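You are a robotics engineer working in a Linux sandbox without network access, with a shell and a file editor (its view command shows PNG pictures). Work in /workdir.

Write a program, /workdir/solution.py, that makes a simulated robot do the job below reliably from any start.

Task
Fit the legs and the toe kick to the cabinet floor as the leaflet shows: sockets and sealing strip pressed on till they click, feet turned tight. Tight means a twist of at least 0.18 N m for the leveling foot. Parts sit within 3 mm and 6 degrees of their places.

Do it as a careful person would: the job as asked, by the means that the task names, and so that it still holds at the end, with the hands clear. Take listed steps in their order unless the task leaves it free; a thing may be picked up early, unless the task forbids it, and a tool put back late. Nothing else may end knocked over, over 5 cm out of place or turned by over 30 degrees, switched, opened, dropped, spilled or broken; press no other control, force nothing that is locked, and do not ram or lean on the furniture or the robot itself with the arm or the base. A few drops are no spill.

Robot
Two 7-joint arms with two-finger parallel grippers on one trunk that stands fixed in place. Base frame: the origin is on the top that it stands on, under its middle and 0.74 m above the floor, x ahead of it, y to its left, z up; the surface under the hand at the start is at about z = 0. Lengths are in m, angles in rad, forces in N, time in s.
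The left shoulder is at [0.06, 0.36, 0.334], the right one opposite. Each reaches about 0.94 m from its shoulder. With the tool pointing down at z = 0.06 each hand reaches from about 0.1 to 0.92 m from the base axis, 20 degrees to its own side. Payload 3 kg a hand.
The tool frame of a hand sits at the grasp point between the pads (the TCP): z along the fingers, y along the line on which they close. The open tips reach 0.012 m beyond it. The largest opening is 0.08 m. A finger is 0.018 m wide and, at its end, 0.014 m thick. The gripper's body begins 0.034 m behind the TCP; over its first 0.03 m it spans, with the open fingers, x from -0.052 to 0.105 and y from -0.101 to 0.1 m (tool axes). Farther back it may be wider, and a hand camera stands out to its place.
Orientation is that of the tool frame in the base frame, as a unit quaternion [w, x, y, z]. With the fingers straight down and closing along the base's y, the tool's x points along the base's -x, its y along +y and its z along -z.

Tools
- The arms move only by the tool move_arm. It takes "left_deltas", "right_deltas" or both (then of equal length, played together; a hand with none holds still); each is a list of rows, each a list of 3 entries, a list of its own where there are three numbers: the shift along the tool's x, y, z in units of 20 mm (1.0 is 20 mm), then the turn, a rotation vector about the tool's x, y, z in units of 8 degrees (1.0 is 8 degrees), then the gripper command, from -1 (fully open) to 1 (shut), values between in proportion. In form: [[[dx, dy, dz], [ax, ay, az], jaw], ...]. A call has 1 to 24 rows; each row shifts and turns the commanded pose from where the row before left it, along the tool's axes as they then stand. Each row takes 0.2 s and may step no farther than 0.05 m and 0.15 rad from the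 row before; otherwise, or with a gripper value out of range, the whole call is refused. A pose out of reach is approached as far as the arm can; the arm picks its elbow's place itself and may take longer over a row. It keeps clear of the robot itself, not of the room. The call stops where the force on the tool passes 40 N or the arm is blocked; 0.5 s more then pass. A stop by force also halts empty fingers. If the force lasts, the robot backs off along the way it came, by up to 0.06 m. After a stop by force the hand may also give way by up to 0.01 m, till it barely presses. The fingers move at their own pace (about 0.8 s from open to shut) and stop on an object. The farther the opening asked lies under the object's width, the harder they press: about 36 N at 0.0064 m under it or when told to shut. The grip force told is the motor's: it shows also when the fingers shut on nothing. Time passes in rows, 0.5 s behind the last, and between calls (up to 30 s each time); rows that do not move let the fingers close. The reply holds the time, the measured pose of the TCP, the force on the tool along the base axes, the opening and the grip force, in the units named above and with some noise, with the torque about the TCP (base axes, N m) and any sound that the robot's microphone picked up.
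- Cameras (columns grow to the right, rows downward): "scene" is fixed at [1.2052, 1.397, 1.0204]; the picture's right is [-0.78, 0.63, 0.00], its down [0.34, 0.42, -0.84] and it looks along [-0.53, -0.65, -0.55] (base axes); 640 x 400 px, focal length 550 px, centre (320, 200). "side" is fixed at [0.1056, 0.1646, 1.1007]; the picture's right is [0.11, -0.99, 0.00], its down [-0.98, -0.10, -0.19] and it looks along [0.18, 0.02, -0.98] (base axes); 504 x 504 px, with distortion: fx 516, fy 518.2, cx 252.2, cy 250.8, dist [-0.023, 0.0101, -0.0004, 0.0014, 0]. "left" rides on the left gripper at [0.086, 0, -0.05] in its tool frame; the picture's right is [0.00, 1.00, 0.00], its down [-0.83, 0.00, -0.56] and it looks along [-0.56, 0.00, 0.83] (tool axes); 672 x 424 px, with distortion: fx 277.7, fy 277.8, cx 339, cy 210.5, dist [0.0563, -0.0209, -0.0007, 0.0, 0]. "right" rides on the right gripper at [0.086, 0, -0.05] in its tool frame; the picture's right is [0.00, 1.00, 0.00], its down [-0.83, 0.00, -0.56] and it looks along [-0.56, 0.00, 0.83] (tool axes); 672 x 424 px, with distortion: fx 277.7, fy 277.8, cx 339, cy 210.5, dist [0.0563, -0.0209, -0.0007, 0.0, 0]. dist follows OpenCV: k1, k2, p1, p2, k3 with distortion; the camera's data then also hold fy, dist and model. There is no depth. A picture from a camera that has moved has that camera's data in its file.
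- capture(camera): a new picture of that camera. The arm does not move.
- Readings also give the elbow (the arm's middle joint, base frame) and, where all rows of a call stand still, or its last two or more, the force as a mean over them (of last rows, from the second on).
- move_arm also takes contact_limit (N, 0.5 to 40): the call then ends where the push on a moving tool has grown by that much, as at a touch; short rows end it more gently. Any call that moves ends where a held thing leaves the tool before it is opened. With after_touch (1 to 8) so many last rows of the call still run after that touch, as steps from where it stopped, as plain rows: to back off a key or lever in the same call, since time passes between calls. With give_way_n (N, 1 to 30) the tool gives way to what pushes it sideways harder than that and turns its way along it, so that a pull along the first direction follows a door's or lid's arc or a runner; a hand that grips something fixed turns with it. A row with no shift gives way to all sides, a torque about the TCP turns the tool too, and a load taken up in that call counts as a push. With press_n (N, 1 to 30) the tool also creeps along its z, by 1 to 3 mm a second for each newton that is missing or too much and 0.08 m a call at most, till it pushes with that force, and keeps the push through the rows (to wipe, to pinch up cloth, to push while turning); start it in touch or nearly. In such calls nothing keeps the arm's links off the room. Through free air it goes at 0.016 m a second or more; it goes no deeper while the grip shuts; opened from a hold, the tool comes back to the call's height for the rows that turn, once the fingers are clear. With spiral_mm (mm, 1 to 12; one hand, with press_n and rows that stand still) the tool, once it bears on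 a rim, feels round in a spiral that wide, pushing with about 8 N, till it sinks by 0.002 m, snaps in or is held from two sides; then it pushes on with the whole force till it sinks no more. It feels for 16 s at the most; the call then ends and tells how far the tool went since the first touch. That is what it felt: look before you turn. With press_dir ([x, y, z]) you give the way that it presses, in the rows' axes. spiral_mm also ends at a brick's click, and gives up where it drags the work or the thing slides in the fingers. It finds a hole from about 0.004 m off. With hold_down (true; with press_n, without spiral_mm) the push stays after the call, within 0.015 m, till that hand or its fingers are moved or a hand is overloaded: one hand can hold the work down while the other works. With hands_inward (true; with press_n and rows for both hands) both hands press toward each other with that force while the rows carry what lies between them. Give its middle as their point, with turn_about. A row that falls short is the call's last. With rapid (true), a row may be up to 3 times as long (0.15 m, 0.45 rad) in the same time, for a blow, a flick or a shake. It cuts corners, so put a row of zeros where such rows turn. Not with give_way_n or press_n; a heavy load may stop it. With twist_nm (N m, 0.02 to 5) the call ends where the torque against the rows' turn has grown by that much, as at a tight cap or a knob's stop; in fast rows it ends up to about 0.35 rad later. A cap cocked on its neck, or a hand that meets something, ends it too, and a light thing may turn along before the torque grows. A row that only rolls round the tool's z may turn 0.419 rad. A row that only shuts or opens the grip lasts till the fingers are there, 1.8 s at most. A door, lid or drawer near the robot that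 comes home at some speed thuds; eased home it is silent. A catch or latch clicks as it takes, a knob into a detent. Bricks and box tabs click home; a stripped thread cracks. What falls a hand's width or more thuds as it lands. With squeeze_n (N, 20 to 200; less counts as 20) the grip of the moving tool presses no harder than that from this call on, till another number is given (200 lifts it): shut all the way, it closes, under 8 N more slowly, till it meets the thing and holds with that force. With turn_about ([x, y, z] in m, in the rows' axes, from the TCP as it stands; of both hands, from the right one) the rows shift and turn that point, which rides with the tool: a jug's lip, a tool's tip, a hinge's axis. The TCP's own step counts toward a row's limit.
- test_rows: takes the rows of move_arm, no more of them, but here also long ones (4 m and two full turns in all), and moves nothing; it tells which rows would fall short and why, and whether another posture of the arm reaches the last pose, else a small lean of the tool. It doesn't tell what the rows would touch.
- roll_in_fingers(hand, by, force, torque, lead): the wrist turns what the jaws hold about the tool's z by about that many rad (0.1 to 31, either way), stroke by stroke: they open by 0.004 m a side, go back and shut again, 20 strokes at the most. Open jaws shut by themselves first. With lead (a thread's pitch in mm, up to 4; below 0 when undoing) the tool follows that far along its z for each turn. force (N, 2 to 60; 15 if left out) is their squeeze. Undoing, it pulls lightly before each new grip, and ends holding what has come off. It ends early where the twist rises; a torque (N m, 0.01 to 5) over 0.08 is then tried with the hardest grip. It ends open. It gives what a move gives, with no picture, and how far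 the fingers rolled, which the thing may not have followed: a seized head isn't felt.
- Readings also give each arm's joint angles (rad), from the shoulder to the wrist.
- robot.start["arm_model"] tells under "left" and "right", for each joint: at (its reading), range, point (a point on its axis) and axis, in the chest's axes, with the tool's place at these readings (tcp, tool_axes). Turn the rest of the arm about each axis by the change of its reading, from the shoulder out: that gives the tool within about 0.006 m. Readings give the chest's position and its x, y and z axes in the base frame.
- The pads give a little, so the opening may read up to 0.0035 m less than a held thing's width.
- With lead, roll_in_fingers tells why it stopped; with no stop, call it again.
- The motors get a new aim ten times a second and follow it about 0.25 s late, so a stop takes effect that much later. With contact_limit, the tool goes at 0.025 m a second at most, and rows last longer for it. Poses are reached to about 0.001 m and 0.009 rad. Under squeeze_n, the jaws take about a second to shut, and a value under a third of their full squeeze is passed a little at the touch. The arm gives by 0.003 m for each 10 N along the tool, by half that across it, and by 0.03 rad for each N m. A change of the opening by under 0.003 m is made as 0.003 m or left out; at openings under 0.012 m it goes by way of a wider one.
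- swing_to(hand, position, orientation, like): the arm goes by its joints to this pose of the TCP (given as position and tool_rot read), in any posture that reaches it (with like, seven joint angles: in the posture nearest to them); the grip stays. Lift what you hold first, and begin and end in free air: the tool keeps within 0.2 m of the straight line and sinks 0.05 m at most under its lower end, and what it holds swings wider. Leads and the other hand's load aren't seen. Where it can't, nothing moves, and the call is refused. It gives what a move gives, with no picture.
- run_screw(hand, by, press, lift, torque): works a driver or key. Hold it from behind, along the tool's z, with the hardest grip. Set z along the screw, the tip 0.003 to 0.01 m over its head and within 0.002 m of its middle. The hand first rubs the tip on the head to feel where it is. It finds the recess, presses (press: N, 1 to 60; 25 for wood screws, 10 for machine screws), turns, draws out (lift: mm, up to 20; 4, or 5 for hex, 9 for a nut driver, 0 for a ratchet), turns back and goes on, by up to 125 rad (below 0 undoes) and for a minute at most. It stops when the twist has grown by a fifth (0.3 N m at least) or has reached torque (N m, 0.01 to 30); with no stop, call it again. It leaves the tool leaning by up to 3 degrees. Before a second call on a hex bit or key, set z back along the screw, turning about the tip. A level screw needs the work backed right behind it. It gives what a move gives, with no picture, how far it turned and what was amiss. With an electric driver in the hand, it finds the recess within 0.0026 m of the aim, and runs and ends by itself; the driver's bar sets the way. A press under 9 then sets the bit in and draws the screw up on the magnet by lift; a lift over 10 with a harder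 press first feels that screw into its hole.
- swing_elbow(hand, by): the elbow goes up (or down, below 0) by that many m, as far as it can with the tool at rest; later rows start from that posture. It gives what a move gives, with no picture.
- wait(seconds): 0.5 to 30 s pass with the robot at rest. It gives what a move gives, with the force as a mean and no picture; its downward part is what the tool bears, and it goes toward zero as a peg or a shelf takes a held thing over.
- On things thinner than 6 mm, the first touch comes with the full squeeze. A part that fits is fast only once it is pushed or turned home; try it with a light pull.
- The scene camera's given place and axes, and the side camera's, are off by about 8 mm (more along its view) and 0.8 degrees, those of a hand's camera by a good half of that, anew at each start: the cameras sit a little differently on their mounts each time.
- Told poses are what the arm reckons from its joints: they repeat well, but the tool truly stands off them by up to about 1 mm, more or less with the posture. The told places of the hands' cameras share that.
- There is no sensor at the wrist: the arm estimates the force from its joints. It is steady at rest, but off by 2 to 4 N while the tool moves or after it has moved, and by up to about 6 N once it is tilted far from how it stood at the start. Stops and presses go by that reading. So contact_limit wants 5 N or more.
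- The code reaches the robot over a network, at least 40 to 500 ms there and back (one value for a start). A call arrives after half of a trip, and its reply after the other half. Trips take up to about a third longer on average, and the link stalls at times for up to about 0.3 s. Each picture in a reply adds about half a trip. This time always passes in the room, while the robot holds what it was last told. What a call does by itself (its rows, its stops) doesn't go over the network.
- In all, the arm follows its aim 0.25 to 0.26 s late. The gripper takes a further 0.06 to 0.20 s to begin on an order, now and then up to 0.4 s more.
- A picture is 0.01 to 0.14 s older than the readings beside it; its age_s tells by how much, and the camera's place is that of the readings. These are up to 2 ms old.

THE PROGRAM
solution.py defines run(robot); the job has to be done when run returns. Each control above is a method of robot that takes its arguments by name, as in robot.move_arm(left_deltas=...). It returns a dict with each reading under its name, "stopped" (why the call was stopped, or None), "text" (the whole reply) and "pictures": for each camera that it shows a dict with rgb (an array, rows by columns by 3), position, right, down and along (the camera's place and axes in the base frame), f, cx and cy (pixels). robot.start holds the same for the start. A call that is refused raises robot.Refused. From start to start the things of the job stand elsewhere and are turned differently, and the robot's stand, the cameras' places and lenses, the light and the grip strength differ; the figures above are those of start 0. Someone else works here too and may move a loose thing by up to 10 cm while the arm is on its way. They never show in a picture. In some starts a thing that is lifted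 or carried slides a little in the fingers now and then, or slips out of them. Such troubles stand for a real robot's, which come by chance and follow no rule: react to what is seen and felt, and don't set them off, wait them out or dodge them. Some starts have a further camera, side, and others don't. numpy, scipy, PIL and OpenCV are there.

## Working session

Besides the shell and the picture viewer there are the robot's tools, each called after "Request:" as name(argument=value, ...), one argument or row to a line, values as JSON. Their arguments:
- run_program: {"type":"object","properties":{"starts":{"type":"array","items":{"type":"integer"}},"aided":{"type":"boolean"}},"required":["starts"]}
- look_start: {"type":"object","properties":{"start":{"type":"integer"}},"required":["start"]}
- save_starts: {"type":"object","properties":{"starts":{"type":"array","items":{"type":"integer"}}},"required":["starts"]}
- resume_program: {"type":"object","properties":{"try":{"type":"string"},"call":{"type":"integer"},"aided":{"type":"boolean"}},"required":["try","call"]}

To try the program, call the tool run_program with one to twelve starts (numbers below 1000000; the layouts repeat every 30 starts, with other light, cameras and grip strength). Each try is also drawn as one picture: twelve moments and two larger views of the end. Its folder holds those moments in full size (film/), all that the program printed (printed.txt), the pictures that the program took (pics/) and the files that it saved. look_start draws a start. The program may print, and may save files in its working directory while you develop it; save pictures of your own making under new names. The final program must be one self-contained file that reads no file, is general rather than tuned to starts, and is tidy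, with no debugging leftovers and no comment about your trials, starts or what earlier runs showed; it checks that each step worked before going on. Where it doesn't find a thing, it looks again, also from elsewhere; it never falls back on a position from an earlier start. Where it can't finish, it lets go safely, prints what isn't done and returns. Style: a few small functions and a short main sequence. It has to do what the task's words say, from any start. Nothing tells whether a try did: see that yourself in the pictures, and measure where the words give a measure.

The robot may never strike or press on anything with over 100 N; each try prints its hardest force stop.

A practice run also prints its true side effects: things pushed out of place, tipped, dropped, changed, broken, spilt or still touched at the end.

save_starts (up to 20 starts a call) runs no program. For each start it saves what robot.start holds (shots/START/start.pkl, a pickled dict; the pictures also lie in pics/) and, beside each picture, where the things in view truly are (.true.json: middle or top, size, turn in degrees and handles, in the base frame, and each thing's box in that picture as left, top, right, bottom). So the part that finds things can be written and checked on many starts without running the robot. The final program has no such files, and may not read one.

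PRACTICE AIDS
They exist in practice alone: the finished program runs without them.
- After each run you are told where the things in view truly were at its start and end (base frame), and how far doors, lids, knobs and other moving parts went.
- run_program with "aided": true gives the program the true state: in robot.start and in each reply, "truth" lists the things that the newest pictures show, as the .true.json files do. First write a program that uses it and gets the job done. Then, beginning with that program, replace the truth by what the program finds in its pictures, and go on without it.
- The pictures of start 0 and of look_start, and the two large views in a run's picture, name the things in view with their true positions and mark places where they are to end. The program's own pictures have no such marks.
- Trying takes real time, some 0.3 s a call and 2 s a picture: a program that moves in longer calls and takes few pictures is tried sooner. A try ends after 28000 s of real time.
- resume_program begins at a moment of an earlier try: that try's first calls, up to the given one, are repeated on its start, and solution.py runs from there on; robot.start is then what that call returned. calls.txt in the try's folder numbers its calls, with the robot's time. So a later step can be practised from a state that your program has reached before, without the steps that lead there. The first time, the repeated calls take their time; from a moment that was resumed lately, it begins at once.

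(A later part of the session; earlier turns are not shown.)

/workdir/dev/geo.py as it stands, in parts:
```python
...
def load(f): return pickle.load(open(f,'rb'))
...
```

Request:
resume_program(
  try="012_start0",
  call=213,
  aided=true,
)

```text
start 0: the program ran to its end; ended at 929 s after 366 calls; force stops 0; side effects: none; picture: runs/024_start0/film.png
truly, at the start (base frame, m): leg tube middle [0.26, 0.54, 0.038], turned 0.0 degrees; leg tube middle [0.325, 0.54, 0.038], turned 0.0 degrees; leg tube middle [0.39, 0.54, 0.038], turned 0.0 degrees; leg tube middle [0.455, 0.54, 0.038], turned 0.0 degrees; toe kick clip middle [0.313, 0.615, 0.012], turned -90.0 degrees; toe kick clip middle [0.437, 0.611, 0.012], turned -78.0 degrees; toe kick middle [0.38, -0.146, 0.046], turned -180.0 degrees; vent grille middle [0.597, 0.553, 0.025], turned 0.0 degrees; leg socket middle [0.26, 0.46, 0.023], turned 0.0 degrees; leveling foot middle [0.255, -0.06, 0.022], turned 0.0 degrees; leg socket middle [0.325, 0.46, 0.023], turned 0.0 degrees; leveling foot middle [0.332, -0.06, 0.022], turned 0.0 degrees; leg socket middle [0.39, 0.46, 0.023], turned 0.0 degrees; leveling foot middle [0.409, -0.06, 0.022], turned 0.0 degrees; leg socket middle [0.455, 0.46, 0.023], turned 0.0 degrees; leveling foot middle [0.486, -0.06, 0.022], turned 0.0 degrees
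truly, at the end (base frame, m): leg tube middle [0.263, 0.095, 0.061], turned 23.0 degrees; leg tube middle [0.264, 0.295, 0.062], turned -1.0 degrees; leg tube middle [0.382, 0.199, 0.043], turned -146.0 degrees; leg tube middle [0.423, 0.295, 0.061], turned 1.0 degrees; toe kick clip middle [0.388, 0.205, 0.038], turned 26.0 degrees; toe kick clip middle [0.433, 0.295, 0.057], turned -89.0 degrees; toe kick middle [0.38, -0.146, 0.046], turned 180.0 degrees; vent grille middle [0.597, 0.553, 0.025], turned 0.0 degrees; leg socket middle [0.263, 0.095, 0.026], turned -62.0 degrees; leveling foot middle [0.263, 0.095, 0.1], turned 113.0 degrees; leg socket middle [0.263, 0.295, 0.027], turned -59.0 degrees; leveling foot middle [0.333, -0.061, 0.022], turned -10.0 degrees; leg socket middle [0.401, 0.168, 0.042], turned 32.0 degrees; leveling foot middle [0.362, 0.232, 0.044], turned 30.0 degrees; leg socket middle [0.423, 0.295, 0.026], turned -59.0 degrees; leveling foot middle [0.484, -0.058, 0.022], turned -9.0 degrees
.349 rad)']
hold p [264.4 298.1  81.2] e [0.4 0.  1.2] f [1.2 0.2 1. ] tq [-0.17  0.43 -0.14] o 0.0268 
[0.234, 0.49, -0.581, 2.726, 1.037, 1.585, -0.138]
SHORT p [265.3 291.4 181.4] e [ 0.  -0.1 -0.2] f [-1.1 -0.4  2. ] tq [-0.14  0.02  0.31] o 0.0699 
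top p [255.1 292.9 112.8] e [-8.4 -3.5 -2.2] f [-18.  -13.3   3.4] tq [-0.31 -0.05  0.23] o 0.0011 
  rel 31.0 ft 30.0 [0.006, 0.082] tu -1.0 7 cl 26.0 so -59.0 4 | [255.1 292.9 112.8] [-18.  -13.3   3.4] [-0.31 -0.05  0.23] []
   tq 0.00  rel 32.0 ft 30.0 [0.006, 0.082] tu -2.0 7 cl 26.0 so -59.0 4 | [256.  293.1 113. ] [-20.4 -12.8   3.7] [-0.45  0.09  0.32] ['right hand out of reach, approached as far as the arm can: row 1 (row 1: joint 5, 7 at its end (1 is at the shoulder); short by 0.002 m and 0.07 rad)']
   tq 0.01  rel 32.0 ft 30.0 [0.006, 0.082] tu -2.0 7 cl 26.0 so -59.0 4 | [256.7 293.3 113.4] [-22.8 -12.5   4.8] [-0.62 -0.01  0.17] ['right hand out of reach, approached as far as the arm can: row 1 (row 1: joint 5, 7 at its end (1 is at the shoulder); short by 0.001 m and 0.105 rad)']
   tq 0.01  rel 32.0 ft 30.0 [0.006, 0.082] tu -2.0 7 cl 26.0 so -59.0 4 | [257.  293.4 113.4] [-22.7 -12.9   5.8] [-0.49  0.16  0.24] ['right hand out of reach, approached as far as the arm can: row 1 (row 1: joint 5, 7 at its end (1 is at the shoulder); short by 0.001 m and 0.122 rad)']
   tq -0.08  rel 32.0 ft 30.0 [0.006, 0.082] tu -2.0 8 cl 26.0 so -59.0 5 | [257.6 293.6 113.6] [-24.8 -13.2   6.9] [-0.51  0.16  0.19] ['right hand out of reach, approached as far as the arm can: row 1 (row 1: joint 5, 7 at its end (1 is at the shoulder); short by 0.001 m and 0.122 rad)']
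   tq -0.07  rel 32.0 ft 30.0 [0.006, 0.082] tu -2.0 8 cl 26.0 so -59.0 5 | [258.  293.4 113.6] [-26.9 -11.4   8. ] [-0.55  0.06  0.14] ['right hand out of reach, approached as far as the arm can: row 1 (row 1: joint 5, 7 at its end (1 is at the shoulder); short by 0.001 m and 0.122 rad)']
   tq -0.06  rel 32.0 ft 30.0 [0.006, 0.082] tu -2.0 8 cl 26.0 so -59.0 5 | [258.5 294.1 113.6] [-27.3 -13.8  11.5] [-0.55  0.19  0.24] ['right hand out of reach, approached as far as the arm can: row 1 (row 1: joint 5, 7 at its end (1 is at the shoulder); short by 0.001 m and 0.122 rad)']
  rel 31.0 ft 30.0 [0.006, 0.082] tu -1.0 1 cl 26.0 so -59.0 1 | [271.  254.9 158.4] [-1.6  0.8  0.6] [-0.22 -0.19  0.17] ['right hand out of reach, approached as far as the arm can: row 1 (row 1: joint 5, 7 at its end (1 is at the shoulder); short by 0.007 m and 0.14 rad)']
```

```bash
cd /workdir/runs; cat $(ls -d */ | tail -1)printed.txt | cut -c1-220; tail -3 $(ls -d */ | tail -1)calls.txt
```

```text
LEG 1
grip p [409.  -58.5  37.2] e [-0.3  0.3 -0.8] f [-0.3 -0.3  0.9] tq [-0.06  0.14 -0.1 ] o 0.0528 
in p [423.2  96.7 127.2] e [-0.3  0.3  2.2] f [-1.4 -2.7  5.1] tq [-0.06  0.12 -0.05] o 0.0528 
  rel 255.0 ft -110.0 [0.09, 0.128] tu -5.0 1 cl -92.0 so -60.0 0 | [423.4  96.6 140. ] [-2.1 -3.1 12.7] [-0.14  0.21 -0.02] []
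  rel 61.0 ft 50.0 [0.088, 0.126] tu -11.0 1 cl -92.0 so -60.0 1 | [423.7  96.9 138. ] [-3.8 -4.4 13.8] [-0.36  0.03 -0.16] []
  rel 228.0 ft -150.0 [0.085, 0.124] tu -18.0 1 cl -92.0 so -60.0 1 | [424.4  96.6 135.6] [-2.2 -5.5 13.5] [-0.17  0.32 -0.03] []
  rel 37.0 ft 13.0 [0.083, 0.123] tu -24.0 2 cl -93.0 so -61.0 1 | [424.2  97.3 134.1] [-3.1 -5.1 14.7] [-0.36  0.23  0.06] []
  rel 206.0 ft 176.0 [0.081, 0.12] tu -30.0 2 cl -94.0 so -61.0 1 | [424.2  96.4 131.9] [-4.6 -4.8 16.4] [-0.38  0.33 -0.29] []
  rel 112.0 ft -13.0 [0.08, 0.119] tu -125.0 3 cl -95.0 so -62.0 1 | [425.6  96.6 131.4] [-0.2 -4.1 16.9] [-0.42  0.22  0.  ] []
hold p [421.8  98.1  81.2] e [-0.3  0.1  1.2] f [0.4 0.8 1.1] tq [-0.22  0.25 -0.08] o 0.027 
[0.637, 0.431, -0.29, 2.691, 2.309, 1.428, 0.113]
top p [423.4  96.2 115.6] e [-0.1 -0.2  0.6] f [-3.2 -2.6  2.1] tq [ 0.   -0.15  0.21] o 0.0522 
  rel 112.0 ft -13.0 [0.081, 0.119] tu -125.0 0 cl -94.0 so -62.0 0 | [423.4  96.2 115.6] [-3.2 -2.6  2.1] [ 0.   -0.15  0.21] []
   tq 0.26  rel 105.0 ft -21.0 [0.081, 0.119] tu -126.0 0 cl -94.0 so -62.0 0 | [423.6  96.  115.8] [-2.5 -1.1  2.7] [-0.16 -0.16  0.44] []
   tq 0.35  rel 98.0 ft -28.0 [0.081, 0.119] tu -126.0 0 cl -94.0 so -62.0 0 | [423.5  96.4 116. ] [-2.8 -4.1  2.5] [-0.1  -0.15  0.58] []
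   tq 0.34  rel 90.0 ft -36.0 [0.081, 0.118] tu -126.0 0 cl -94.0 so -62.0 0 | [423.4  96.3 115.6] [-3.3 -3.   1.6] [ 0.07 -0.06  0.65] []
   tq 0.42  rel 90.0 ft -44.0 [0.081, 0.119] tu -134.0 0 cl -94.0 so -62.0 0 | [423.7  95.9 115.7] [-3.5 -2.2  2.9] [-0.33 -0.14  0.57] []
   tq 0.57  rel 90.0 ft -52.0 [0.081, 0.119] tu -142.0 0 cl -94.0 so -62.0 0 | [423.6  96.2 115.9] [-4.2 -0.1  0.7] [-0.4   0.12  0.51] []
  rel 90.0 ft -51.0 [0.081, 0.118] tu -141.0 0 cl -94.0 so -62.0 0 | [461.7   3.6 201. ] [-0.3  0.2 -0.1] [ 0.04  0.   -0.11] []
LEG 3
grip p [255.8 -58.6  37.3] e [ 0.5  0.2 -0.7] f [-1.2  0.5  1.4] tq [-0.12  0.03  0.29] o 0.0528 
in p [263.8  96.9 127.8] e [0.3 0.5 2.8] f [-3.5 -4.1  7.5] tq [-0.37  0.07 -0.03] o 0.0528 
  rel 256.0 ft -109.0 [0.09, 0.128] tu -5.0 1 cl -94.0 so -60.0 0 | [264.1  96.7 140.4] [-1.9 -3.3 13.6] [-0.43  0.15 -0.06] []
  rel 63.0 ft 53.0 [0.088, 0.126] tu -10.0 1 cl -94.0 so -61.0 0 | [263.9  96.  138.1] [-4.  -3.2 14.3] [-0.38  0.07 -0.13] []
  rel 232.0 ft -144.0 [0.086, 0.124] tu -16.0 1 cl -94.0 so -61.0 1 | [263.9  96.3 136.2] [-3.6 -3.8 13.6] [-0.24  0.41  0.05] []
  rel 39.0 ft 18.0 [0.084, 0.122] tu -21.0 1 cl -94.0 so -61.0 0 | [263.4  95.8 133.9] [-3.8 -2.3 14.3] [-0.31  0.06  0.09] []
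  rel 205.0 ft 178.0 [0.082, 0.119] tu -27.0 1 cl -94.0 so -61.0 0 | [263.4  95.5 131.6] [-2.8 -3.6 11.5] [-0.24  0.28  0.12] []
  rel 113.0 ft -21.0 [0.081, 0.118] tu -134.0 1 cl -94.0 so -62.0 0 | [263.8  96.4 130.4] [-2.4 -2.9 15.3] [-0.41  0.26  0.06] []
  rel 113.0 ft 143.0 [0.081, 0.118] tu 30.0 1 cl -94.0 so -62.0 0 | [263.7  96.  130.6] [-3.1 -4.3 14.3] [-0.31 -0.02  0.22] []
hold p [264.7  98.6  79.6] e [ 0.4  0.6 -0.4] f [ 0.6  1.5 -0.5] tq [-0.35  0.39  0.07] o 0.027 
[0.639, 0.426, -0.291, 2.721, 1.552, 1.482, 0.01]
top p [263.6  96.2 114.8] e [ 0.1 -0.2 -0.2] f [-3.  -0.1  2.1] tq [-0.15 -0.28  0.07] o 0.0524 
  rel 113.0 ft 143.0 [0.082, 0.119] tu 30.0 0 cl -94.0 so -62.0 0 | [263.6  96.2 114.8] [-3.  -0.1  2.1] [-0.15 -0.28  0.07] []
   tq 0.18  rel 105.0 ft 135.0 [0.082, 0.119] tu 30.0 0 cl -94.0 so -62.0 0 | [263.6  96.4 114.7] [-0.3 -0.5  2.4] [-0.2   0.01  0.34] []
   tq 0.33  rel 98.0 ft 127.0 [0.082, 0.119] tu 29.0 0 cl -94.0 so -62.0 0 | [263.3  96.2 115.1] [-0.1  2.8  1.2] [-0.28  0.06  0.27] []
   tq 0.44  rel 90.0 ft 119.0 [0.081, 0.119] tu 29.0 0 cl -94.0 so -62.0 0 | [263.8  96.1 114.7] [-0.2  2.4  0.8] [-0.26 -0.16  0.18] []
   tq 0.59  rel 90.0 ft 112.0 [0.081, 0.119] tu 22.0 0 cl -94.0 so -62.0 0 | [264.1  96.1 115.3] [ 0.8 -0.5  1.8] [-0.27  0.    0.5 ] []
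  rel 90.0 ft 113.0 [0.081, 0.118] tu 23.0 0 cl -94.0 so -62.0 0 | [231.1  16.1 187.9] [-0.9  0.5 -0.5] [-0.06  0.04  0.11] ['right hand out of reach, approached as far as the arm can: row 5 (row 5: joint 5, 6 at its end
LEG 0
SHORT p [275.8   1.6 173.7] e [0.  0.  0.1] f [-2.9  0.   0.3] tq [-0.16 -0.15  0.01] o 0.0644 
STOP stopped in row 24 (right hand): the force on the tool changed by as much as was asked; the commanded pose now lies on the row's line, as far along as the tool got
grip p [464.2 -53.4  53.7] e [ 0.2 -0.8  0.2] f [-0.7 -2.8  8.1] tq [-0.38 -0.12 -0.03] o 0.0 
SHORT p [470.2 -51.6 103.4] e [ 0.1 -0.2 -0.1] f [-1.5 -1.2  0.6] tq [ 0.06 -0.25  0.13] o 0.0 
SHORT p [465.6 -34.  103.7] e [0.  0.  0.1] f [-1.7 -0.1 -0.3] tq [ 0.   -0.22 -0.05] o 0.0 
in p [445.3  57.  102.9] e [0. 0. 0.] f [-2.3 -0.5  0.4] tq [-0.24 -0.25  0.05] o 0.0 ['right hand out of reach, approached as far as the arm can: row 7 (row 7: joint 5, 6 at its end (1 is at the shoulder); short by 0.00
  rel 24.0 ft 24.0 [0.006, 0.084] tu 0.0 0 cl -90.0 so -59.0 0 | [443.3 116.6  71.2] [-0.5 -0.6  1.4] [0.01 0.03 0.12] []
  rel 26.0 ft 26.0 [0.006, 0.083] tu 0.0 0 cl -90.0 so -59.0 0 | [438.7 149.5  69.2] [0.6 1.2 5. ] [-0.39  0.15  0.01] ['right hand out of reach, approached as far as the arm can: row 4 (row 4: joint 5, 6, 7 at its end (
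  rel 30.0 ft 30.0 [0.006, 0.082] tu 0.0 0 cl -90.0 so -59.0 0 | [434.3 170.8  78.4] [-0.8 -0.7  2.1] [ 0.   -0.06  0.05] ['right hand out of reach, approached as far as the arm can: row 1 (row 1: joint 5, 6, 7 at its en
hold p [423.2 297.   80.4] e [ 0.8 -1.1  0.4] f [ 1.7  0.6 -0.1] tq [-0.33  0.33 -0.12] o 0.0268 
[0.227, 0.524, -0.538, 2.602, 1.585, 1.623, 0.079]
SHORT p [432.7 171.7  96. ] e [0.  0.  0.1] f [ 0.2  0.  -0.5] tq [-0.12 -0.07  0.14] o 0.0695 
top p [430.2 181.3  97.3] e [ 0.2  0.1 -0.3] f [ 0.  -1.1  1. ] tq [ 0.03 -0.05  0.24] o 0.0 
  rel 29.0 ft 30.0 [0.006, 0.082] tu 1.0 1 cl -89.0 so -59.0 0 | [430.2 181.3  97.3] [ 0.  -1.1  1. ] [ 0.03 -0.05  0.24] []
   tq 0.03  rel 29.0 ft 30.0 [0.006, 0.082] tu 1.0 1 cl -89.0 so -59.0 0 | [429.5 180.7  96.5] [ 0.7 -1.1  0.8] [-0.05  0.01  0.16] ['right hand out of reach, approached as far as the arm can: row 1 (row 1: joint 5, 6, 7
   tq 0.05  rel 29.0 ft 30.0 [0.006, 0.082] tu 1.0 1 cl -89.0 so -59.0 0 | [429.6 180.6  96.2] [-0.8  1.8  0.8] [-0.22 -0.2  -0.05] ['right hand out of reach, approached as far as the arm can: row 1 (row 1: joint 5, 6 at
   tq 0.05  rel 29.0 ft 30.0 [0.006, 0.082] tu 1.0 1 cl -89.0 so -59.0 0 | [430.8 179.2  95.6] [-1.5 -0.3  1.5] [-0.34 -0.06  0.12] ['right hand out of reach, approached as far as the arm can: row 3 (row 3: joint 5, 6, 7
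   tq 0.04  rel 29.0 ft 30.0 [0.006, 0.082] tu 1.0 1 cl -89.0 so -59.0 0 | [431.4 178.8  95.8] [-2.2 -0.5  0.9] [-0.07 -0.1   0.08] ['right hand out of reach, approached as far as the arm can: row 1 (row 1: joint 5, 6, 7
   tq 0.03  rel 29.0 ft 30.0 [0.006, 0.082] tu 1.0 1 cl -89.0 so -59.0 0 | [433.  178.3  94.7] [-0.2  0.4  2.4] [-0.29 -0.07  0.17] ['right hand out of reach, approached as far as the arm can: row 1 (row 1: joint 5, 6, 7
   tq 0.03  rel 29.0 ft 30.0 [0.006, 0.082] tu 1.0 1 cl -89.0 so -59.0 0 | [433.9 177.7  94.8] [-1.   0.   1.3] [-0.19 -0.22  0.13] ['right hand out of reach, approached as far as the arm can: row 1 (row 1: joint 5, 6, 7
  rel 29.0 ft 30.0 [0.006, 0.082] tu 1.0 0 cl -89.0 so -59.0 0 | [434.5 184.2 100.9] [-0.2  0.6  2.1] [-0.19  0.02  0.29] ['right hand out of reach, approached as far as the arm can: row 1 (row 1: joint 5, 6, 7 at its en
LEG 2
SHORT p [432.  174.7 121. ] e [-0.2 -0.2 -0.3] f [-1.9  2.3  1.1] tq [-0.42 -0.15  0.21] o 0.0636 
STOP stopped in row 23 (right hand): the force on the tool changed by as much as was asked; the commanded pose now lies on the row's line, as far along as the tool got
grip p [349.7 -15.1  55.9] e [ 0.3 -0.4  0.1] f [-0.3  0.5  0.7] tq [-0.12 -0.07  0.01] o 0.0 
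SHORT p [329.7 -37.5 176.7] e [ 0.  -0.1  0. ] f [-1.8 -0.3 -0.3] tq [-0.05 -0.18 -0.01] o 0.0 
SHORT p [330.2 -36.8 175.8] e [ 0.  -0.1  0. ] f [-0.1 -1.4  2.4] tq [ 0.01 -0.14  0.11] o 0.0 
in p [326.8  12.1 163. ] e [0. 0. 0.] f [-1.4  0.6  2.9] tq [-0.29 -0.16  0.07] o 0.0 ['right hand out of reach, approached as far as the arm can: row 5 (row 5: joint 5, 7 at its end (1 is at the shoulder); short by 0.00
  rel 30.0 ft 30.0 [0.006, 0.082] tu 0.0 0 cl 26.0 so -59.0 0 | [322.7  65.4 155.4] [-0.9  0.5  3.2] [-0.3  -0.22  0.11] ['right hand out of reach, approached as far as the arm can: row 1 (row 1: joint 5, 7 at its end (1
  rel 30.0 ft 30.0 [0.006, 0.082] tu 0.0 0 cl 26.0 so -59.0 0 | [316.3 116.2 157.3] [-1.2  0.4  2.7] [-0.31 -0.22  0.11] ['right hand out of reach, approached as far as the arm can: row 1 (row 1: joint 5, 7 at its end (1
  rel 30.0 ft 30.0 [0.006, 0.082] tu 0.0 0 cl 26.0 so -59.0 0 | [307.7 169.6 159.3] [-1.4 -0.6  1.6] [-0.1  -0.01  0.24] ['right hand out of reach, approached as far as the arm can: row 1 (row 1: joint 5, 7 at its end (1
  rel 30.0 ft 30.0 [0.006, 0.082] tu 0.0 0 cl 26.0 so -59.0 0 | [295.2 208.3 164.8] [-2.5 -1.4  1.9] [ 0.07 -0.19  0.01] ['right hand out of reach, approached as far as the arm can: row 1 (row 1: joint 5, 6, 7 at its end
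  rel 30.0 ft 30.0 [0.006, 0.082] tu 0.0 0 cl 26.0 so -59.0 0 | [287.3 228.3 172.4] [-1.9 -1.   3.5] [-0.19 -0.26  0.04] ['right hand out of reach, approached as far as the arm can: row 1 (row 1: joint 5, 6, 7 at its end
  rel 30.0 ft 30.0 [0.006, 0.082] tu 0.0 0 cl 26.0 so -59.0 0 | [279.2 251.6 178.4] [-1.7 -0.8  4.1] [-0.16 -0.32  0.19] ['right hand out of reach, approached as far as the arm can: row 1 (row 1: joint 5, 6, 7 at its end
  rel 30.0 ft 30.0 [0.006, 0.082] tu 0.0 0 cl 26.0 so -59.0 0 | [270.  275.9 180.1] [-1.  -1.   0.6] [ 0.07 -0.31  0.15] ['right hand out of reach, approached as far as the arm can: row 1 (row 1: joint 5, 6, 7 at its end
  rel 30.0 ft 30.0 [0.006, 0.082] tu 0.0 0 cl 26.0 so -59.0 0 | [263.5 295.9 177.1] [-1.2  0.5  1.9] [-0.18 -0.23  0.29] ['right hand out of reach, approached as far as the arm can: row 1 (row 1: joint 5, 6, 7 at its end
hold p [264.4 298.1  81.2] e [0.4 0.  1.2] f [1.2 0.2 1. ] tq [-0.17  0.43 -0.14] o 0.0268 
[0.234, 0.49, -0.581, 2.726, 1.037, 1.585, -0.138]
SHORT p [265.3 291.4 181.4] e [ 0.  -0.1 -0.2] f [-1.1 -0.4  2. ] tq [-0.14  0.02  0.31] o 0.0699 
top p [255.1 292.9 112.8] e [-8.4 -3.5 -2.2] f [-18.  -13.3   3.4] tq [-0.31 -0.05  0.23] o 0.0011 
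  rel 31.0 ft 30.0 [0.006, 0.082] tu -1.0 7 cl 26.0 so -59.0 4 | [255.1 292.9 112.8] [-18.  -13.3   3.4] [-0.31 -0.05  0.23] []
   tq 0.00  rel 32.0 ft 30.0 [0.006, 0.082] tu -2.0 7 cl 26.0 so -59.0 4 | [256.  293.1 113. ] [-20.4 -12.8   3.7] [-0.45  0.09  0.32] ['right hand out of reach, approached as far as the arm can: row 1 (row 1: joint 5, 7
   tq 0.01  rel 32.0 ft 30.0 [0.006, 0.082] tu -2.0 7 cl 26.0 so -59.0 4 | [256.7 293.3 113.4] [-22.8 -12.5   4.8] [-0.62 -0.01  0.17] ['right hand out of reach, approached as far as the arm can: row 1 (row 1: joint 5, 7
   tq 0.01  rel 32.0 ft 30.0 [0.006, 0.082] tu -2.0 7 cl 26.0 so -59.0 4 | [257.  293.4 113.4] [-22.7 -12.9   5.8] [-0.49  0.16  0.24] ['right hand out of reach, approached as far as the arm can: row 1 (row 1: joint 5, 7
   tq -0.08  rel 32.0 ft 30.0 [0.006, 0.082] tu -2.0 8 cl 26.0 so -59.0 5 | [257.6 293.6 113.6] [-24.8 -13.2   6.9] [-0.51  0.16  0.19] ['right hand out of reach, approached as far as the arm can: row 1 (row 1: joint 5, 
   tq -0.07  rel 32.0 ft 30.0 [0.006, 0.082] tu -2.0 8 cl 26.0 so -59.0 5 | [258.  293.4 113.6] [-26.9 -11.4   8. ] [-0.55  0.06  0.14] ['right hand out of reach, approached as far as the arm can: row 1 (row 1: joint 5, 
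   tq -0.06  rel 32.0 ft 30.0 [0.006, 0.082] tu -2.0 8 cl 26.0 so -59.0 5 | [258.5 294.1 113.6] [-27.3 -13.8  11.5] [-0.55  0.19  0.24] ['right hand out of reach, approached as far as the arm can: row 1 (row 1: joint 5, 
  rel 31.0 ft 30.0 [0.006, 0.082] tu -1.0 1 cl 26.0 so -59.0 1 | [271.  254.9 158.4] [-1.6  0.8  0.6] [-0.22 -0.19  0.17] ['right hand out of reach, approached as far as the arm can: row 1 (row 1: joint 5, 7 at its end (
577 926.5 s move_arm
578 928.6 s move_arm
579 928.9 s capture
```

```bash
cd /workdir/dev; cat > core.py <<'EOF'
import math

import cv2
import numpy as np
from scipy.ndimage import gaussian_filter, map_coordinates
from scipy.optimize import least_squares
from scipy.spatial.transform import Rotation

UP = np.array([0.0, 0.0, 1.0])


class Trouble(Exception):
    """A step did not go as it should."""


def spin(vector):
    return cv2.Rodrigues(np.asarray(vector, float))[0]


def turn_of(matrix):
    return Rotation.from_matrix(matrix).as_rotvec()


def heading(degrees):
    return np.array([math.cos(math.radians(degrees)), math.sin(math.radians(degrees)), 0.0])


def facing(yaw, lean=0.0):
    """Tool axes with the fingers down; the wrist leans toward yaw, away from the hand's camera."""
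    return spin(UP * math.radians(yaw)) @ spin([0, math.radians(lean), 0]) @ np.diag([-1.0, 1.0, -1.0])


def at(point, z):
    return np.array([point[0], point[1], z])


class Arm:
    def __init__(self, robot, side):
        self.robot, self.side, self.jaw = robot, side, -1.0
        self.model = {key: np.array(value) for key, value in robot.start["arm_model"][side].items()}
        self.note(robot.start)
        self.aim, self.aim_axes = self.place, self.axes

    def note(self, reply):
        def reading(name):
            return np.array(reply[f"{self.side}_{name}"], float)
        self.place, self.joints = reading("position"), reading("joint angles")
        self.axes = Rotation.from_quat(np.roll(reading("tool_rot"), -1)).as_matrix()
        self.force, self.torque, self.opening = reading("contact_force"), reading("torque"), float(reading("opening"))
        self.chest = np.array(reply["chest position"])
        self.reply = reply
        return reply

    def forward(self, joints):
        axes, shift = np.eye(3), self.chest
        for axis, point, angle in zip(self.model["axis"], self.model["point"], joints - self.model["at"]):
            turn = spin(axis * angle)
            axes, shift = axes @ turn, shift + axes @ (point - turn @ point)
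        return axes @ self.model["tcp"] + shift, axes @ self.model["tool_axes"].T

    def posture(self, place, axes):
        """Joint angles for a pose with the elbow up, and how far they stay from their ends."""
        low, high = self.model["range"].T
        mirror = 1 if self.side == "right" else -1
        bearing = math.atan2(place[1] - self.model["point"][0][1], place[0] - self.model["point"][0][0])
        roll = mirror * (bearing - math.atan2(-axes[0, 1], axes[1, 1]))
        easy = np.array([mirror * bearing, 0.3, 0, 2.2, 0, 1.0, (roll + 3.93) % (2 * math.pi) - 3.93])

        def misses(joints):
            got, got_axes = self.forward(joints)
            crowding = np.maximum(0, 0.5 - np.minimum(joints - low, high - joints))
            return np.r_[got - place, 0.2 * turn_of(got_axes @ axes.T), 0.001 * (joints - easy) * [1, 0, 1, 0, 0.3, 0, 0],
                         0.004 * crowding]
        fit = least_squares(misses, np.clip(easy, low + 0.1, high - 0.1), bounds=(low, high), xtol=1e-4)
        room = np.minimum(fit.x - low, high - fit.x).min()
        return fit.x, room if np.linalg.norm(fit.fun[:6]) < 0.001 else -1.0

    def swing(self, place, axes):
        joints, _ = self.posture(place, axes)
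        try:
            self.note(self.robot.swing_to(hand=self.side, position=list(map(float, place)), like=joints.tolist(),
                                          orientation=np.roll(Rotation.from_matrix(axes).as_quat(), 1).tolist()))
        except self.robot.Refused as why:
            raise Trouble(f"the {self.side} arm cannot swing there: {why}")
        self.aim, self.aim_axes = np.array(place), axes

    def play(self, rows, **options):
        self.note(self.robot.move_arm(**{f"{self.side}_deltas": rows}, **options))
        for shift, turn, _ in rows:
            self.aim = self.aim + self.aim_axes @ shift * 0.02
            self.aim_axes = self.aim_axes @ spin(np.radians(8) * np.array(turn))
        if self.reply["stopped"] or "press_n" in options or "out of reach" in self.reply["text"]:
            self.aim, self.aim_axes = self.place, self.axes
        if "out of reach" in self.reply["text"]:
            raise Trouble(f"the {self.side} arm fell short: "+self.reply["text"])
        return not self.reply["stopped"]

    def move(self, place, axes=None, step=0.03, **options):
        """A straight move; False where a touch or a force ended it."""
        turn = turn_of(self.aim_axes.T @ (self.aim_axes if axes is None else axes))
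        shift = self.aim_axes.T @ (place - self.aim)
        count = max(1, math.ceil(np.linalg.norm(shift) / step), math.ceil(np.linalg.norm(turn) / 0.13))
        rows = [[(spin(-turn * i / count) @ shift / count / 0.02).tolist(), (turn / count / np.radians(8)).tolist(), self.jaw]
                for i in range(count)]
        return all(self.play(rows[i:i + 24], **options) for i in range(0, count, 24))

    def grip(self, width):
        self.jaw = 1 - width / 0.04
        self.move(self.aim)
        return self.opening
EOF
cat > dbg.py <<'EOF'
import pickle
np.set_printoptions(precision=3,suppress=True,linewidth=200)
HOLES=np.array([[0.4232,0.2952,0],[0.4232,0.0952,0],[0.2632,0.2952,0],[0.2632,0.0952,0]])
OFF=np.array([0.0003,0.0012,0])
def show(a,tag):
    extra=[l[:150] for l in a.reply['text'].split('\n') if not l.startswith(('left_','right_','chest','clock','left joints','right joints','stops so far'))]
    print(tag,'t%d'%a.reply['clock'],'p',np.round(a.place*1000,1),'e',np.round((a.place-a.aim)*1000,1),'f',a.force,'tq',a.torque,'o',a.opening,extra or '')
def snap(a,name,cam=None):
    cam=cam or a.side; r=a.robot.capture(camera=cam); pic=dict(r['pictures'][cam]); pic.update(tp=a.place,tR=a.axes,truth=r.get('truth'),o=a.opening)
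    pickle.dump(pic,open(name+'.pkl','wb')); return pic
def things(a,name,cam='side'):
    return [t for t in a.robot.capture(camera=cam)['truth'] if t['name']==name]
def truth(a,*names,cam='side'):
    T=a.robot.capture(camera=cam)['truth']
    for n in names: print('    ',n,[(t['centre'],t['yaw'],t['tilt'],t['foot_top_z']) for t in T if t['name']==n])
def rel(R,h,cam='side'):
    r=R.robot.capture(camera=cam); o={}
    for n in ('leveling foot','leg tube','toe kick clip','leg socket'):
        o[n]=sorted([t for t in r['truth'] if t['name']==n] or [dict(centre=[0,0],yaw=0,tilt=-1,foot_top_z=0)],key=lambda t:np.linalg.norm(np.array(t['centre'])[:2]-h[:2]))[0]
    f,t,c,s=o.values()
    print('  rel',(f['yaw']-t['yaw'])%360,'ft',f['yaw'],f['foot_top_z'],'tu',t['yaw'],t['tilt'],'cl',c['yaw'],'so',s['yaw'],s['tilt'],'|',np.round(R.place*1000,1),R.force,R.torque)
def arms(robot):
    st=robot.start
    if 'arm_model' not in st or 'left_position' not in st:
        S=pickle.loads(MODEL); st.update(robot.wait(seconds=0.5)); st['arm_model']=S
    return Arm(robot,'left'),Arm(robot,'right')
EOF
python3 - <<'EOF'
import pickle,json
S=pickle.load(open('/workdir/shots/0/start.pkl','rb'))
print(S['arm_model']['left'].keys())
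open('dbg.py','a').write('MODEL=%r\n'%pickle.dumps(S['arm_model']))
for k in (1,2,5): 
    T=pickle.load(open('/workdir/shots/%d/start.pkl'%k,'rb')); print(T['chest position'],T['chest axes'],T['arm_model']['left']['point'][0],T['arm_model']['right']['point'][0],T['left_position'],T['right_position'],T['left_joint angles'],T['right_joint angles'])
EOF
cat > t9.py <<'EOF'
from core import *
import pickle,time
np.set_printoptions(precision=2,suppress=True,linewidth=200)
class Rb: start=pickle.load(open('/workdir/shots/0/start.pkl','rb'))
L,R=Arm(Rb,'left'),Arm(Rb,'right')
t=time.time()
for h,hy in (((0.423,0.095),112),((0.263,0.095),68),((0.423,0.295),105),((0.263,0.295),75)):
    print(h)
    for z in (0.08,0.18): print(' L',*L.posture(at(h,z),facing(hy,78)))
    for a in (20,-28): print(' R',*R.posture(at(h,0.115),facing(hy+a,-40)))
    for y in (220,-20): print(' Rs',*R.posture(at(h,0.14),facing(y,0)))
for x in (0.255,0.486):
    for z in (0.04,0.18): print(*R.posture(at((x,-0.06),z),facing(90,15)))
print(time.time()-t)
EOF
python3 t9.py
```

```text
dict_keys(['at', 'range', 'point', 'axis', 'slides', 'tcp', 'tool_axes'])
[0.0, -0.0001, 0.3339] [[1.0, 0.0, 0.0], [0.0, 1.0, 0.0], [0.0, 0.0, 1.0]] [0.06, 0.36, 0.0] [0.06, -0.36, 0.0] [0.3665, 0.5431, 0.2805] [0.5458, 0.0062, 0.2421] [-0.574, -0.532, 0.037, 2.737, 0.023, 0.939, -0.555] [0.572, 0.274, 0.077, 1.948, -0.028, 0.92, 0.665]
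[0.0, 0.0001, 0.3339] [[1.0, 0.0, 0.0], [0.0, 1.0, 0.0], [0.0, 0.0, 1.0]] [0.06, 0.36, 0.0] [0.06, -0.36, 0.0] [0.3456, 0.4242, 0.2969] [0.6037, 0.0081, 0.2763] [0.113, -0.855, -0.333, 2.864, -0.278, 1.117, 0.012] [0.513, 0.377, 0.093, 1.702, -0.037, 1.063, 0.618]
[-0.0002, 0.0001, 0.334] [[1.0, 0.0, 0.0], [0.0, 1.0, 0.0], [0.0, 0.0, 1.0]] [0.06, 0.36, 0.0] [0.06, -0.36, 0.0] [0.4246, 0.5206, 0.2761] [0.4761, 0.0942, 0.2685] [-0.401, -0.382, -0.014, 2.627, -0.007, 0.897, -0.41] [0.763, 0.264, 0.073, 1.89, -0.023, 0.988, 0.843]
(0.423, 0.095)
 L [-0.91  1.44  0.69  2.43 -1.52 -0.58 -3.65] -1.0
 L [-0.99  1.13  0.9   2.68 -1.26 -0.58 -3.65] -1.0
 R [ 0.8   0.48 -0.05  2.04  1.    0.91 -2.31] 0.9948473570655314
 R [ 0.9   0.4   0.02  2.2   1.78  0.34 -2.23] 0.836443509037625
 Rs [ 0.9   0.37  0.    2.1  -0.    0.67 -2.94] 0.7056142687459692
 Rs [0.9  0.37 0.   2.1  0.   0.67 1.25] 0.830457709865863
(0.263, 0.095)
 L [ 0.64  0.42 -0.28  2.73  1.57  1.47  0.01] 0.3105812070456926
 L [ 0.62 -0.02 -0.29  2.88  1.45  1.38  0.29] 0.1591201320306932
 R [ 1.19  0.24  0.01  2.41  2.26  0.28 -2.55] 0.6054406388518694
 R [-0.35  1.29  1.39  2.59 -2.3   1.28  1.75] 0.32896829555997176
 Rs [ 1.15  0.18  0.    2.41 -0.    0.55 -2.69] 0.6301334773000544
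 Rs [1.15 0.18 0.   2.41 0.   0.55 1.5 ] 0.5766305171710813
(0.423, 0.295)
 L [-0.08  0.46 -0.25  2.61  1.52  1.48  0.08] 0.4307735814769016
 L [-0.09  0.08 -0.27  2.74  1.43  1.42  0.32] 0.29627366873806826
 R [ 0.97  0.82 -0.01  1.48  0.97  0.83 -1.9 ] 0.9030281931749703
 R [ 1.06  0.77  0.11  1.67  1.24  0.08 -1.45] 0.6573778891243562
 Rs [ 1.06  0.85  0.    1.28  0.    1.01 -2.77] 0.8728884841196773
 Rs [1.06 0.85 0.   1.28 0.   1.01 1.41] 0.6631319924536969
(0.263, 0.295)
 L [ 0.06  0.44 -0.42  2.74  1.    1.51 -0.1 ] 0.29670244224479836
 L [-0.09 -0.03 -0.38  2.89  0.81  1.55  0.22] 0.15166522293612017
 R [ 1.28  0.62  0.06  1.86  1.61  0.18 -1.88] 0.7560754603481874
 R [ 1.8   0.73 -0.66  1.95 -0.99 -0.06  1.6 ] 0.47781478241407016
 Rs [ 1.27  0.64  0.    1.65  0.    0.85 -2.57] 1.0784587345812184
 Rs [ 1.32  0.64 -0.06  1.65  0.05  0.85  1.59] 0.48564283285340526
[ 0.97  0.25  0.03  2.67 -0.34  0.46 -0.25] 0.3641850623624201
[ 1.03 -0.18  0.02  2.69 -0.17  0.87 -0.41] 0.3508132714615755
[ 0.64  0.52  0.01  2.17 -0.36  0.64 -0.62] 0.8669793353714175
[ 0.64  0.22  0.02  2.19 -0.26  0.92 -0.72] 0.8514377126201094
1.6020827293395996
```

```bash
cd /workdir/dev; python3 - <<'EOF'
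s=open('core.py').read()
s=s.replace('''        fit = least_squares(misses, np.clip(easy, low + 0.1, high - 0.1), bounds=(low, high), xtol=1e-4)
''','''        seeds = [np.clip(easy + [0, 0, 0, 0, wrist, 0, 0], low + 0.1, high - 0.1) for wrist in (0, 1.5, -1.5)]
        fit = min((least_squares(misses, seed, bounds=(low, high), xtol=1e-3, max_nfev=40) for seed in seeds), key=lambda f: f.cost)
''')
s+='''
    def roll(self, degrees, **options):
        count = math.ceil(abs(degrees) / 20)
        return self.play([[[0, 0, 0], [0, 0, degrees / count / 8], self.jaw]] * count, **options)
'''
open('core.py','w').write(s)
EOF
sed -i 's/facing(hy,78)/facing(hy,88)/; s/facing(hy+a,-40)/facing(hy+a,-15)/' t9.py; python3 t9.py
cat > f1.py <<'EOF'
def sw(a,p,R):
    a.swing(p,R); e=a.place-p
    print('   sw',a.side,'t%.0f'%a.reply['clock'],np.round(e*1000,1),a.joints,np.round(a.joints-a.posture(p,R)[0],2))
def foot(R,x,yaw,h):
    p=np.array([x,-0.06,0.038])+OFF; D=facing(yaw,15); R.grip(0.064)
    sw(R,at(p,0.18),D); R.move(at(p,0.07)); R.move(p,step=0.01); R.grip(0); show(R,'grip'); R.move(at(p,0.18),step=0.02)
    sw(R,at(h,0.18),D); R.move(at(h,0.14)); R.move(at(h,0.125),step=0.003); show(R,'in'); R.grip(0.07); R.move(at(h,0.16)); R.grip(0.026)
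    z=0.142
    sw(R,at(h,0.16),facing(200))
    for k in range(8):
        R.move(at(h,z+0.008)); R.move(at(h,z-0.003),step=0.004)
        R.roll(220,press_n=14); rel(R,h)
        done=R.place[2]<0.132 and z-R.place[2]<0.001; z=R.place[2]
        R.move(R.aim+0.015*UP); R.aim,R.aim_axes=R.place,R.axes
        if done: break
        R.roll(-220); R.move(at(h,z+0.01),facing(200))
def tighten(L,R,hl,yaw):
    h=hl+OFF; d=heading(yaw); H=facing(yaw,88); t=at(hl,0.08)+0.003*d
    T=lambda a: facing(yaw+a,-15)
    R.grip(0.07); R.move(at(h,0.19)); sw(R,at(h,0.19)-0.06*d,T(20))
    L.grip(0.07); sw(L,at(t,0.18)+0.03*d,H); L.move(t+0.012*d); L.move(t,step=0.004); L.grip(0); show(L,'hold')
    R.move(at(h,0.14)-0.006*d); R.move(at(h,0.115),step=0.01); R.grip(0); show(R,'top'); rel(R,h); t0=R.reply['left_torque'][2]
    for a in range(12,-30,-8):
        R.move(R.aim,T(a)); tq=t0-R.reply['left_torque'][2]; print('   tq %.2f'%tq,end=''); rel(R,h)
        if tq>0.45: break
    R.grip(0.07); L.grip(0.07); R.move(at(h,0.14)-0.006*d); R.move(at(h,0.19)-0.06*d); print(R.joints); L.move(t+0.012*d); L.move(at(t,0.18)+0.03*d); sw(L,[0.38,0.52,0.2],facing(95,88)); rel(R,h)
def run(robot):
    L,R=arms(robot)
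    L.move(at(L.aim,0.28)); sw(L,[0.38,0.52,0.25],facing(95,88))
    for x,yaw,k,hy in ((0.409,90,1,112),(0.255,90,3,68),(0.486,48,0,112),(0.332,90,2,75)):
        print('LEG',k); foot(R,x,yaw,HOLES[k]+OFF); tighten(L,R,HOLES[k],hy)
EOF
cat core.py dbg.py f1.py > ../solution.py
```

```text
(0.423, 0.095)
 L [-1.09  1.73  0.7   2.36 -1.78 -0.49 -3.65] -1.0
 L [-1.05  1.41  0.85  2.58 -1.51 -0.58 -3.65] -1.0
 R [ 0.87  0.42 -0.01  2.11  0.46  0.63 -1.82] 0.9294169671011709
 R [ 0.89  0.39  0.02  2.24  0.42  0.32 -0.95] 0.7977213883545238
 Rs [ 0.9   0.37  0.    2.1  -0.    0.67 -2.94] 0.7056142687459692
 Rs [0.9  0.37 0.   2.1  0.   0.67 1.25] 0.8304568607927738
(0.263, 0.095)
 L [ 0.62  0.57 -0.31  2.66  1.54  1.7  -0.07] 0.38126822938065263
 L [ 0.6   0.14 -0.33  2.83  1.46  1.6   0.18] 0.2093106559740856
 R [ 1.16  0.22  0.04  2.53  0.5   0.16 -0.83] 0.504077316863182
 R [ 1.15  0.22 -0.04  2.52 -0.55  0.18  0.93] 0.5126195308541757
 Rs [ 1.15  0.18  0.    2.41 -0.    0.55 -2.69] 0.6301334773000544
 Rs [1.15 0.18 0.   2.41 0.   0.55 1.5 ] 0.5766305171710813
(0.423, 0.295)
 L [-0.1   0.59 -0.27  2.54  1.5   1.69  0.02] 0.49771183467451285
 L [-0.11  0.22 -0.29  2.69  1.44  1.63  0.23] 0.3425194413603796
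 R [ 1.03  0.83 -0.    1.41  0.33  0.82 -1.37] 0.8944619024748633
 R [ 1.05  0.77  0.01  1.57  0.13  0.55 -0.39] 0.9543409638826175
 Rs [ 1.06  0.85  0.    1.28  0.    1.01 -2.77] 0.8728885175871426
 Rs [1.06 0.85 0.   1.28 0.   1.01 1.41] 0.663132354795704
(0.263, 0.295)
 L [ 0.04  0.6  -0.42  2.64  0.98  1.7  -0.18] 0.39540468145349017
 L [-0.04  0.16 -0.44  2.81  0.84  1.72  0.1 ] 0.23039637010750136
 R [ 1.26  0.61  0.01  1.86  0.22  0.44 -0.58] 1.0133354934332388
 R [ 1.29  0.61 -0.01  1.85 -0.25  0.45  0.67] 1.027878332570828
 Rs [ 1.27  0.64  0.    1.65  0.    0.85 -2.57] 1.0784586754067185
 Rs [ 1.32  0.64 -0.06  1.65  0.05  0.85  1.59] 0.4856426626435606
[ 0.97  0.25  0.03  2.67 -0.34  0.46 -0.25] 0.3641840054906913
[ 1.03 -0.18  0.02  2.69 -0.17  0.87 -0.41] 0.35081324266854663
[ 0.64  0.52  0.01  2.17 -0.36  0.64 -0.62] 0.8669789646055115
[ 0.64  0.22  0.02  2.19 -0.26  0.92 -0.72] 0.8514388458222779
3.2930796146392822
```

Request:
resume_program(
  try="012_start0",
  call=213,
  aided=true,
)

```text
start 0: the program crashed; ended at 745 s after 260 calls; force stops 1, the hardest at 40 N; side effects: plinth foot1 is still touched; picture: runs/025_start0/film.png
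truly, at the start (base frame, m): leg tube middle [0.26, 0.54, 0.038], turned 0.0 degrees; leg tube middle [0.325, 0.54, 0.038], turned 0.0 degrees; leg tube middle [0.39, 0.54, 0.038], turned 0.0 degrees; leg tube middle [0.455, 0.54, 0.038], turned 0.0 degrees; toe kick clip middle [0.313, 0.615, 0.012], turned -90.0 degrees; toe kick clip middle [0.437, 0.611, 0.012], turned -78.0 degrees; toe kick middle [0.38, -0.146, 0.046], turned -180.0 degrees; vent grille middle [0.597, 0.553, 0.025], turned 0.0 degrees; leg socket middle [0.26, 0.46, 0.023], turned 0.0 degrees; leveling foot middle [0.255, -0.06, 0.022], turned 0.0 degrees; leg socket middle [0.325, 0.46, 0.023], turned 0.0 degrees; leveling foot middle [0.332, -0.06, 0.022], turned 0.0 degrees; leg socket middle [0.39, 0.46, 0.023], turned 0.0 degrees; leveling foot middle [0.409, -0.06, 0.022], turned 0.0 degrees; leg socket middle [0.455, 0.46, 0.023], turned 0.0 degrees; leveling foot middle [0.486, -0.06, 0.022], turned 0.0 degrees
truly, at the end (base frame, m): leg tube middle [0.263, 0.095, 0.061], turned 119.0 degrees; leg tube middle [0.256, 0.298, 0.067], turned 1.0 degrees; leg tube middle [0.423, 0.095, 0.061], turned 104.0 degrees; leg tube middle [0.423, 0.295, 0.061], turned 147.0 degrees; toe kick clip middle [0.433, 0.094, 0.057], turned -95.0 degrees; toe kick clip middle [0.432, 0.292, 0.057], turned -108.0 degrees; toe kick middle [0.38, -0.146, 0.046], turned -180.0 degrees; vent grille middle [0.597, 0.553, 0.025], turned 0.0 degrees; leg socket middle [0.263, 0.095, 0.026], turned -63.0 degrees; leveling foot middle [0.263, 0.095, 0.1], turned 119.0 degrees; leg socket middle [0.261, 0.296, 0.032], turned -58.0 degrees; leveling foot middle [0.332, -0.06, 0.164], turned 0.0 degrees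; leg socket middle [0.423, 0.095, 0.026], turned -62.0 degrees; leveling foot middle [0.423, 0.095, 0.1], turned 104.0 degrees; leg socket middle [0.423, 0.295, 0.026], turned -67.0 degrees; leveling foot middle [0.424, 0.296, 0.1], turned 140.0 degrees
 ft 147.0 [0.081, 0.118] tu 154.0 0 cl -108.0 so -67.0 0 | [423.5 296.5 114.9] [-1.2  0.1  0.3] [ 0.04 -0.19  0.51]
   tq 0.37  rel 353.0 ft 139.0 [0.081, 0.118] tu 146.0 0 cl -108.0 so -67.0 0 | [423.7 296.5 114.9] [-1.4  0.7 -0.5] [-0.07 -0.21  0.34]
[ 1.171  0.567 -0.209  1.717  0.374  0.665 -0.731]
   sw left t732 [ 0.4 -0.5  0.5] [-0.696  0.417 -0.229  2.243  0.826  1.948  0.291] [ 0.01 -0.   -0.01  0.    0.    0.    0.  ]
  rel 353.0 ft 140.0 [0.081, 0.118] tu 147.0 0 cl -108.0 so -67.0 0 | [445.8 240.8 189.6] [-1.1  0.1 -1.2] [-0.15 -0.11  0.  ]
LEG 2
   sw right t737 [ 0.3  0.3 -0.2] [ 0.925 -0.061 -0.037  2.55  -0.215  0.864 -0.522] [ 0.06 -0.   -0.06  0.   -0.   -0.01  0.  ]
grip t742 p [332.6 -58.7  37.7] e [ 0.3  0.1 -0.3] f [-0.9 -1.1  0.9] tq [-0.07 -0.02  0.13] o 0.0528 
Traceback (most recent call last):
  File "solution.py", line 82, in swing
    self.note(self.robot.swing_to(hand=self.side, position=list(map(float, place)), like=joints.tolist(),
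              ~~~~~~~~~~~~~~~~~~~^^^^^^^^^^^^^^^^^^^^^^^^^^^^^^^^^^^^^^^^^^^^^^^^^^^^^^^^^^^^^^^^^^^^^^^^
Refused: it found no way there; nothing moved

During handling of the above exception, another exception occurred:

Traceback (most recent call last):
  File "solution.py", line 173, in run
    print('LEG',k); foot(R,x,yaw,HOLES[k]+OFF); tighten(L,R,HOLES[k],hy)
                    ~~~~^^^^^^^^^^^^^^^^^^^^^^
  File "solution.py", line 149, in foot
    sw(R,at(h,0.18),D); R.move(at(h,0.14)); R.move(at(h,0.125),step=0.003); show(R,'in'); R.grip(0.07); R.move(at(h,0.16)); R.grip(0.026)
    ~~^^^^^^^^^^^^^^^^
  File "solution.py", line 144, in sw
    a.swing(p,R); e=a.place-p
    ~~~~~~~^^^^^
  File "solution.py", line 85, in swing
    raise Trouble(f"the {self.side} arm cannot swing there: {why}")
<run_path>.Trouble: the right arm cannot swing there: it found no way there; nothing moved
```

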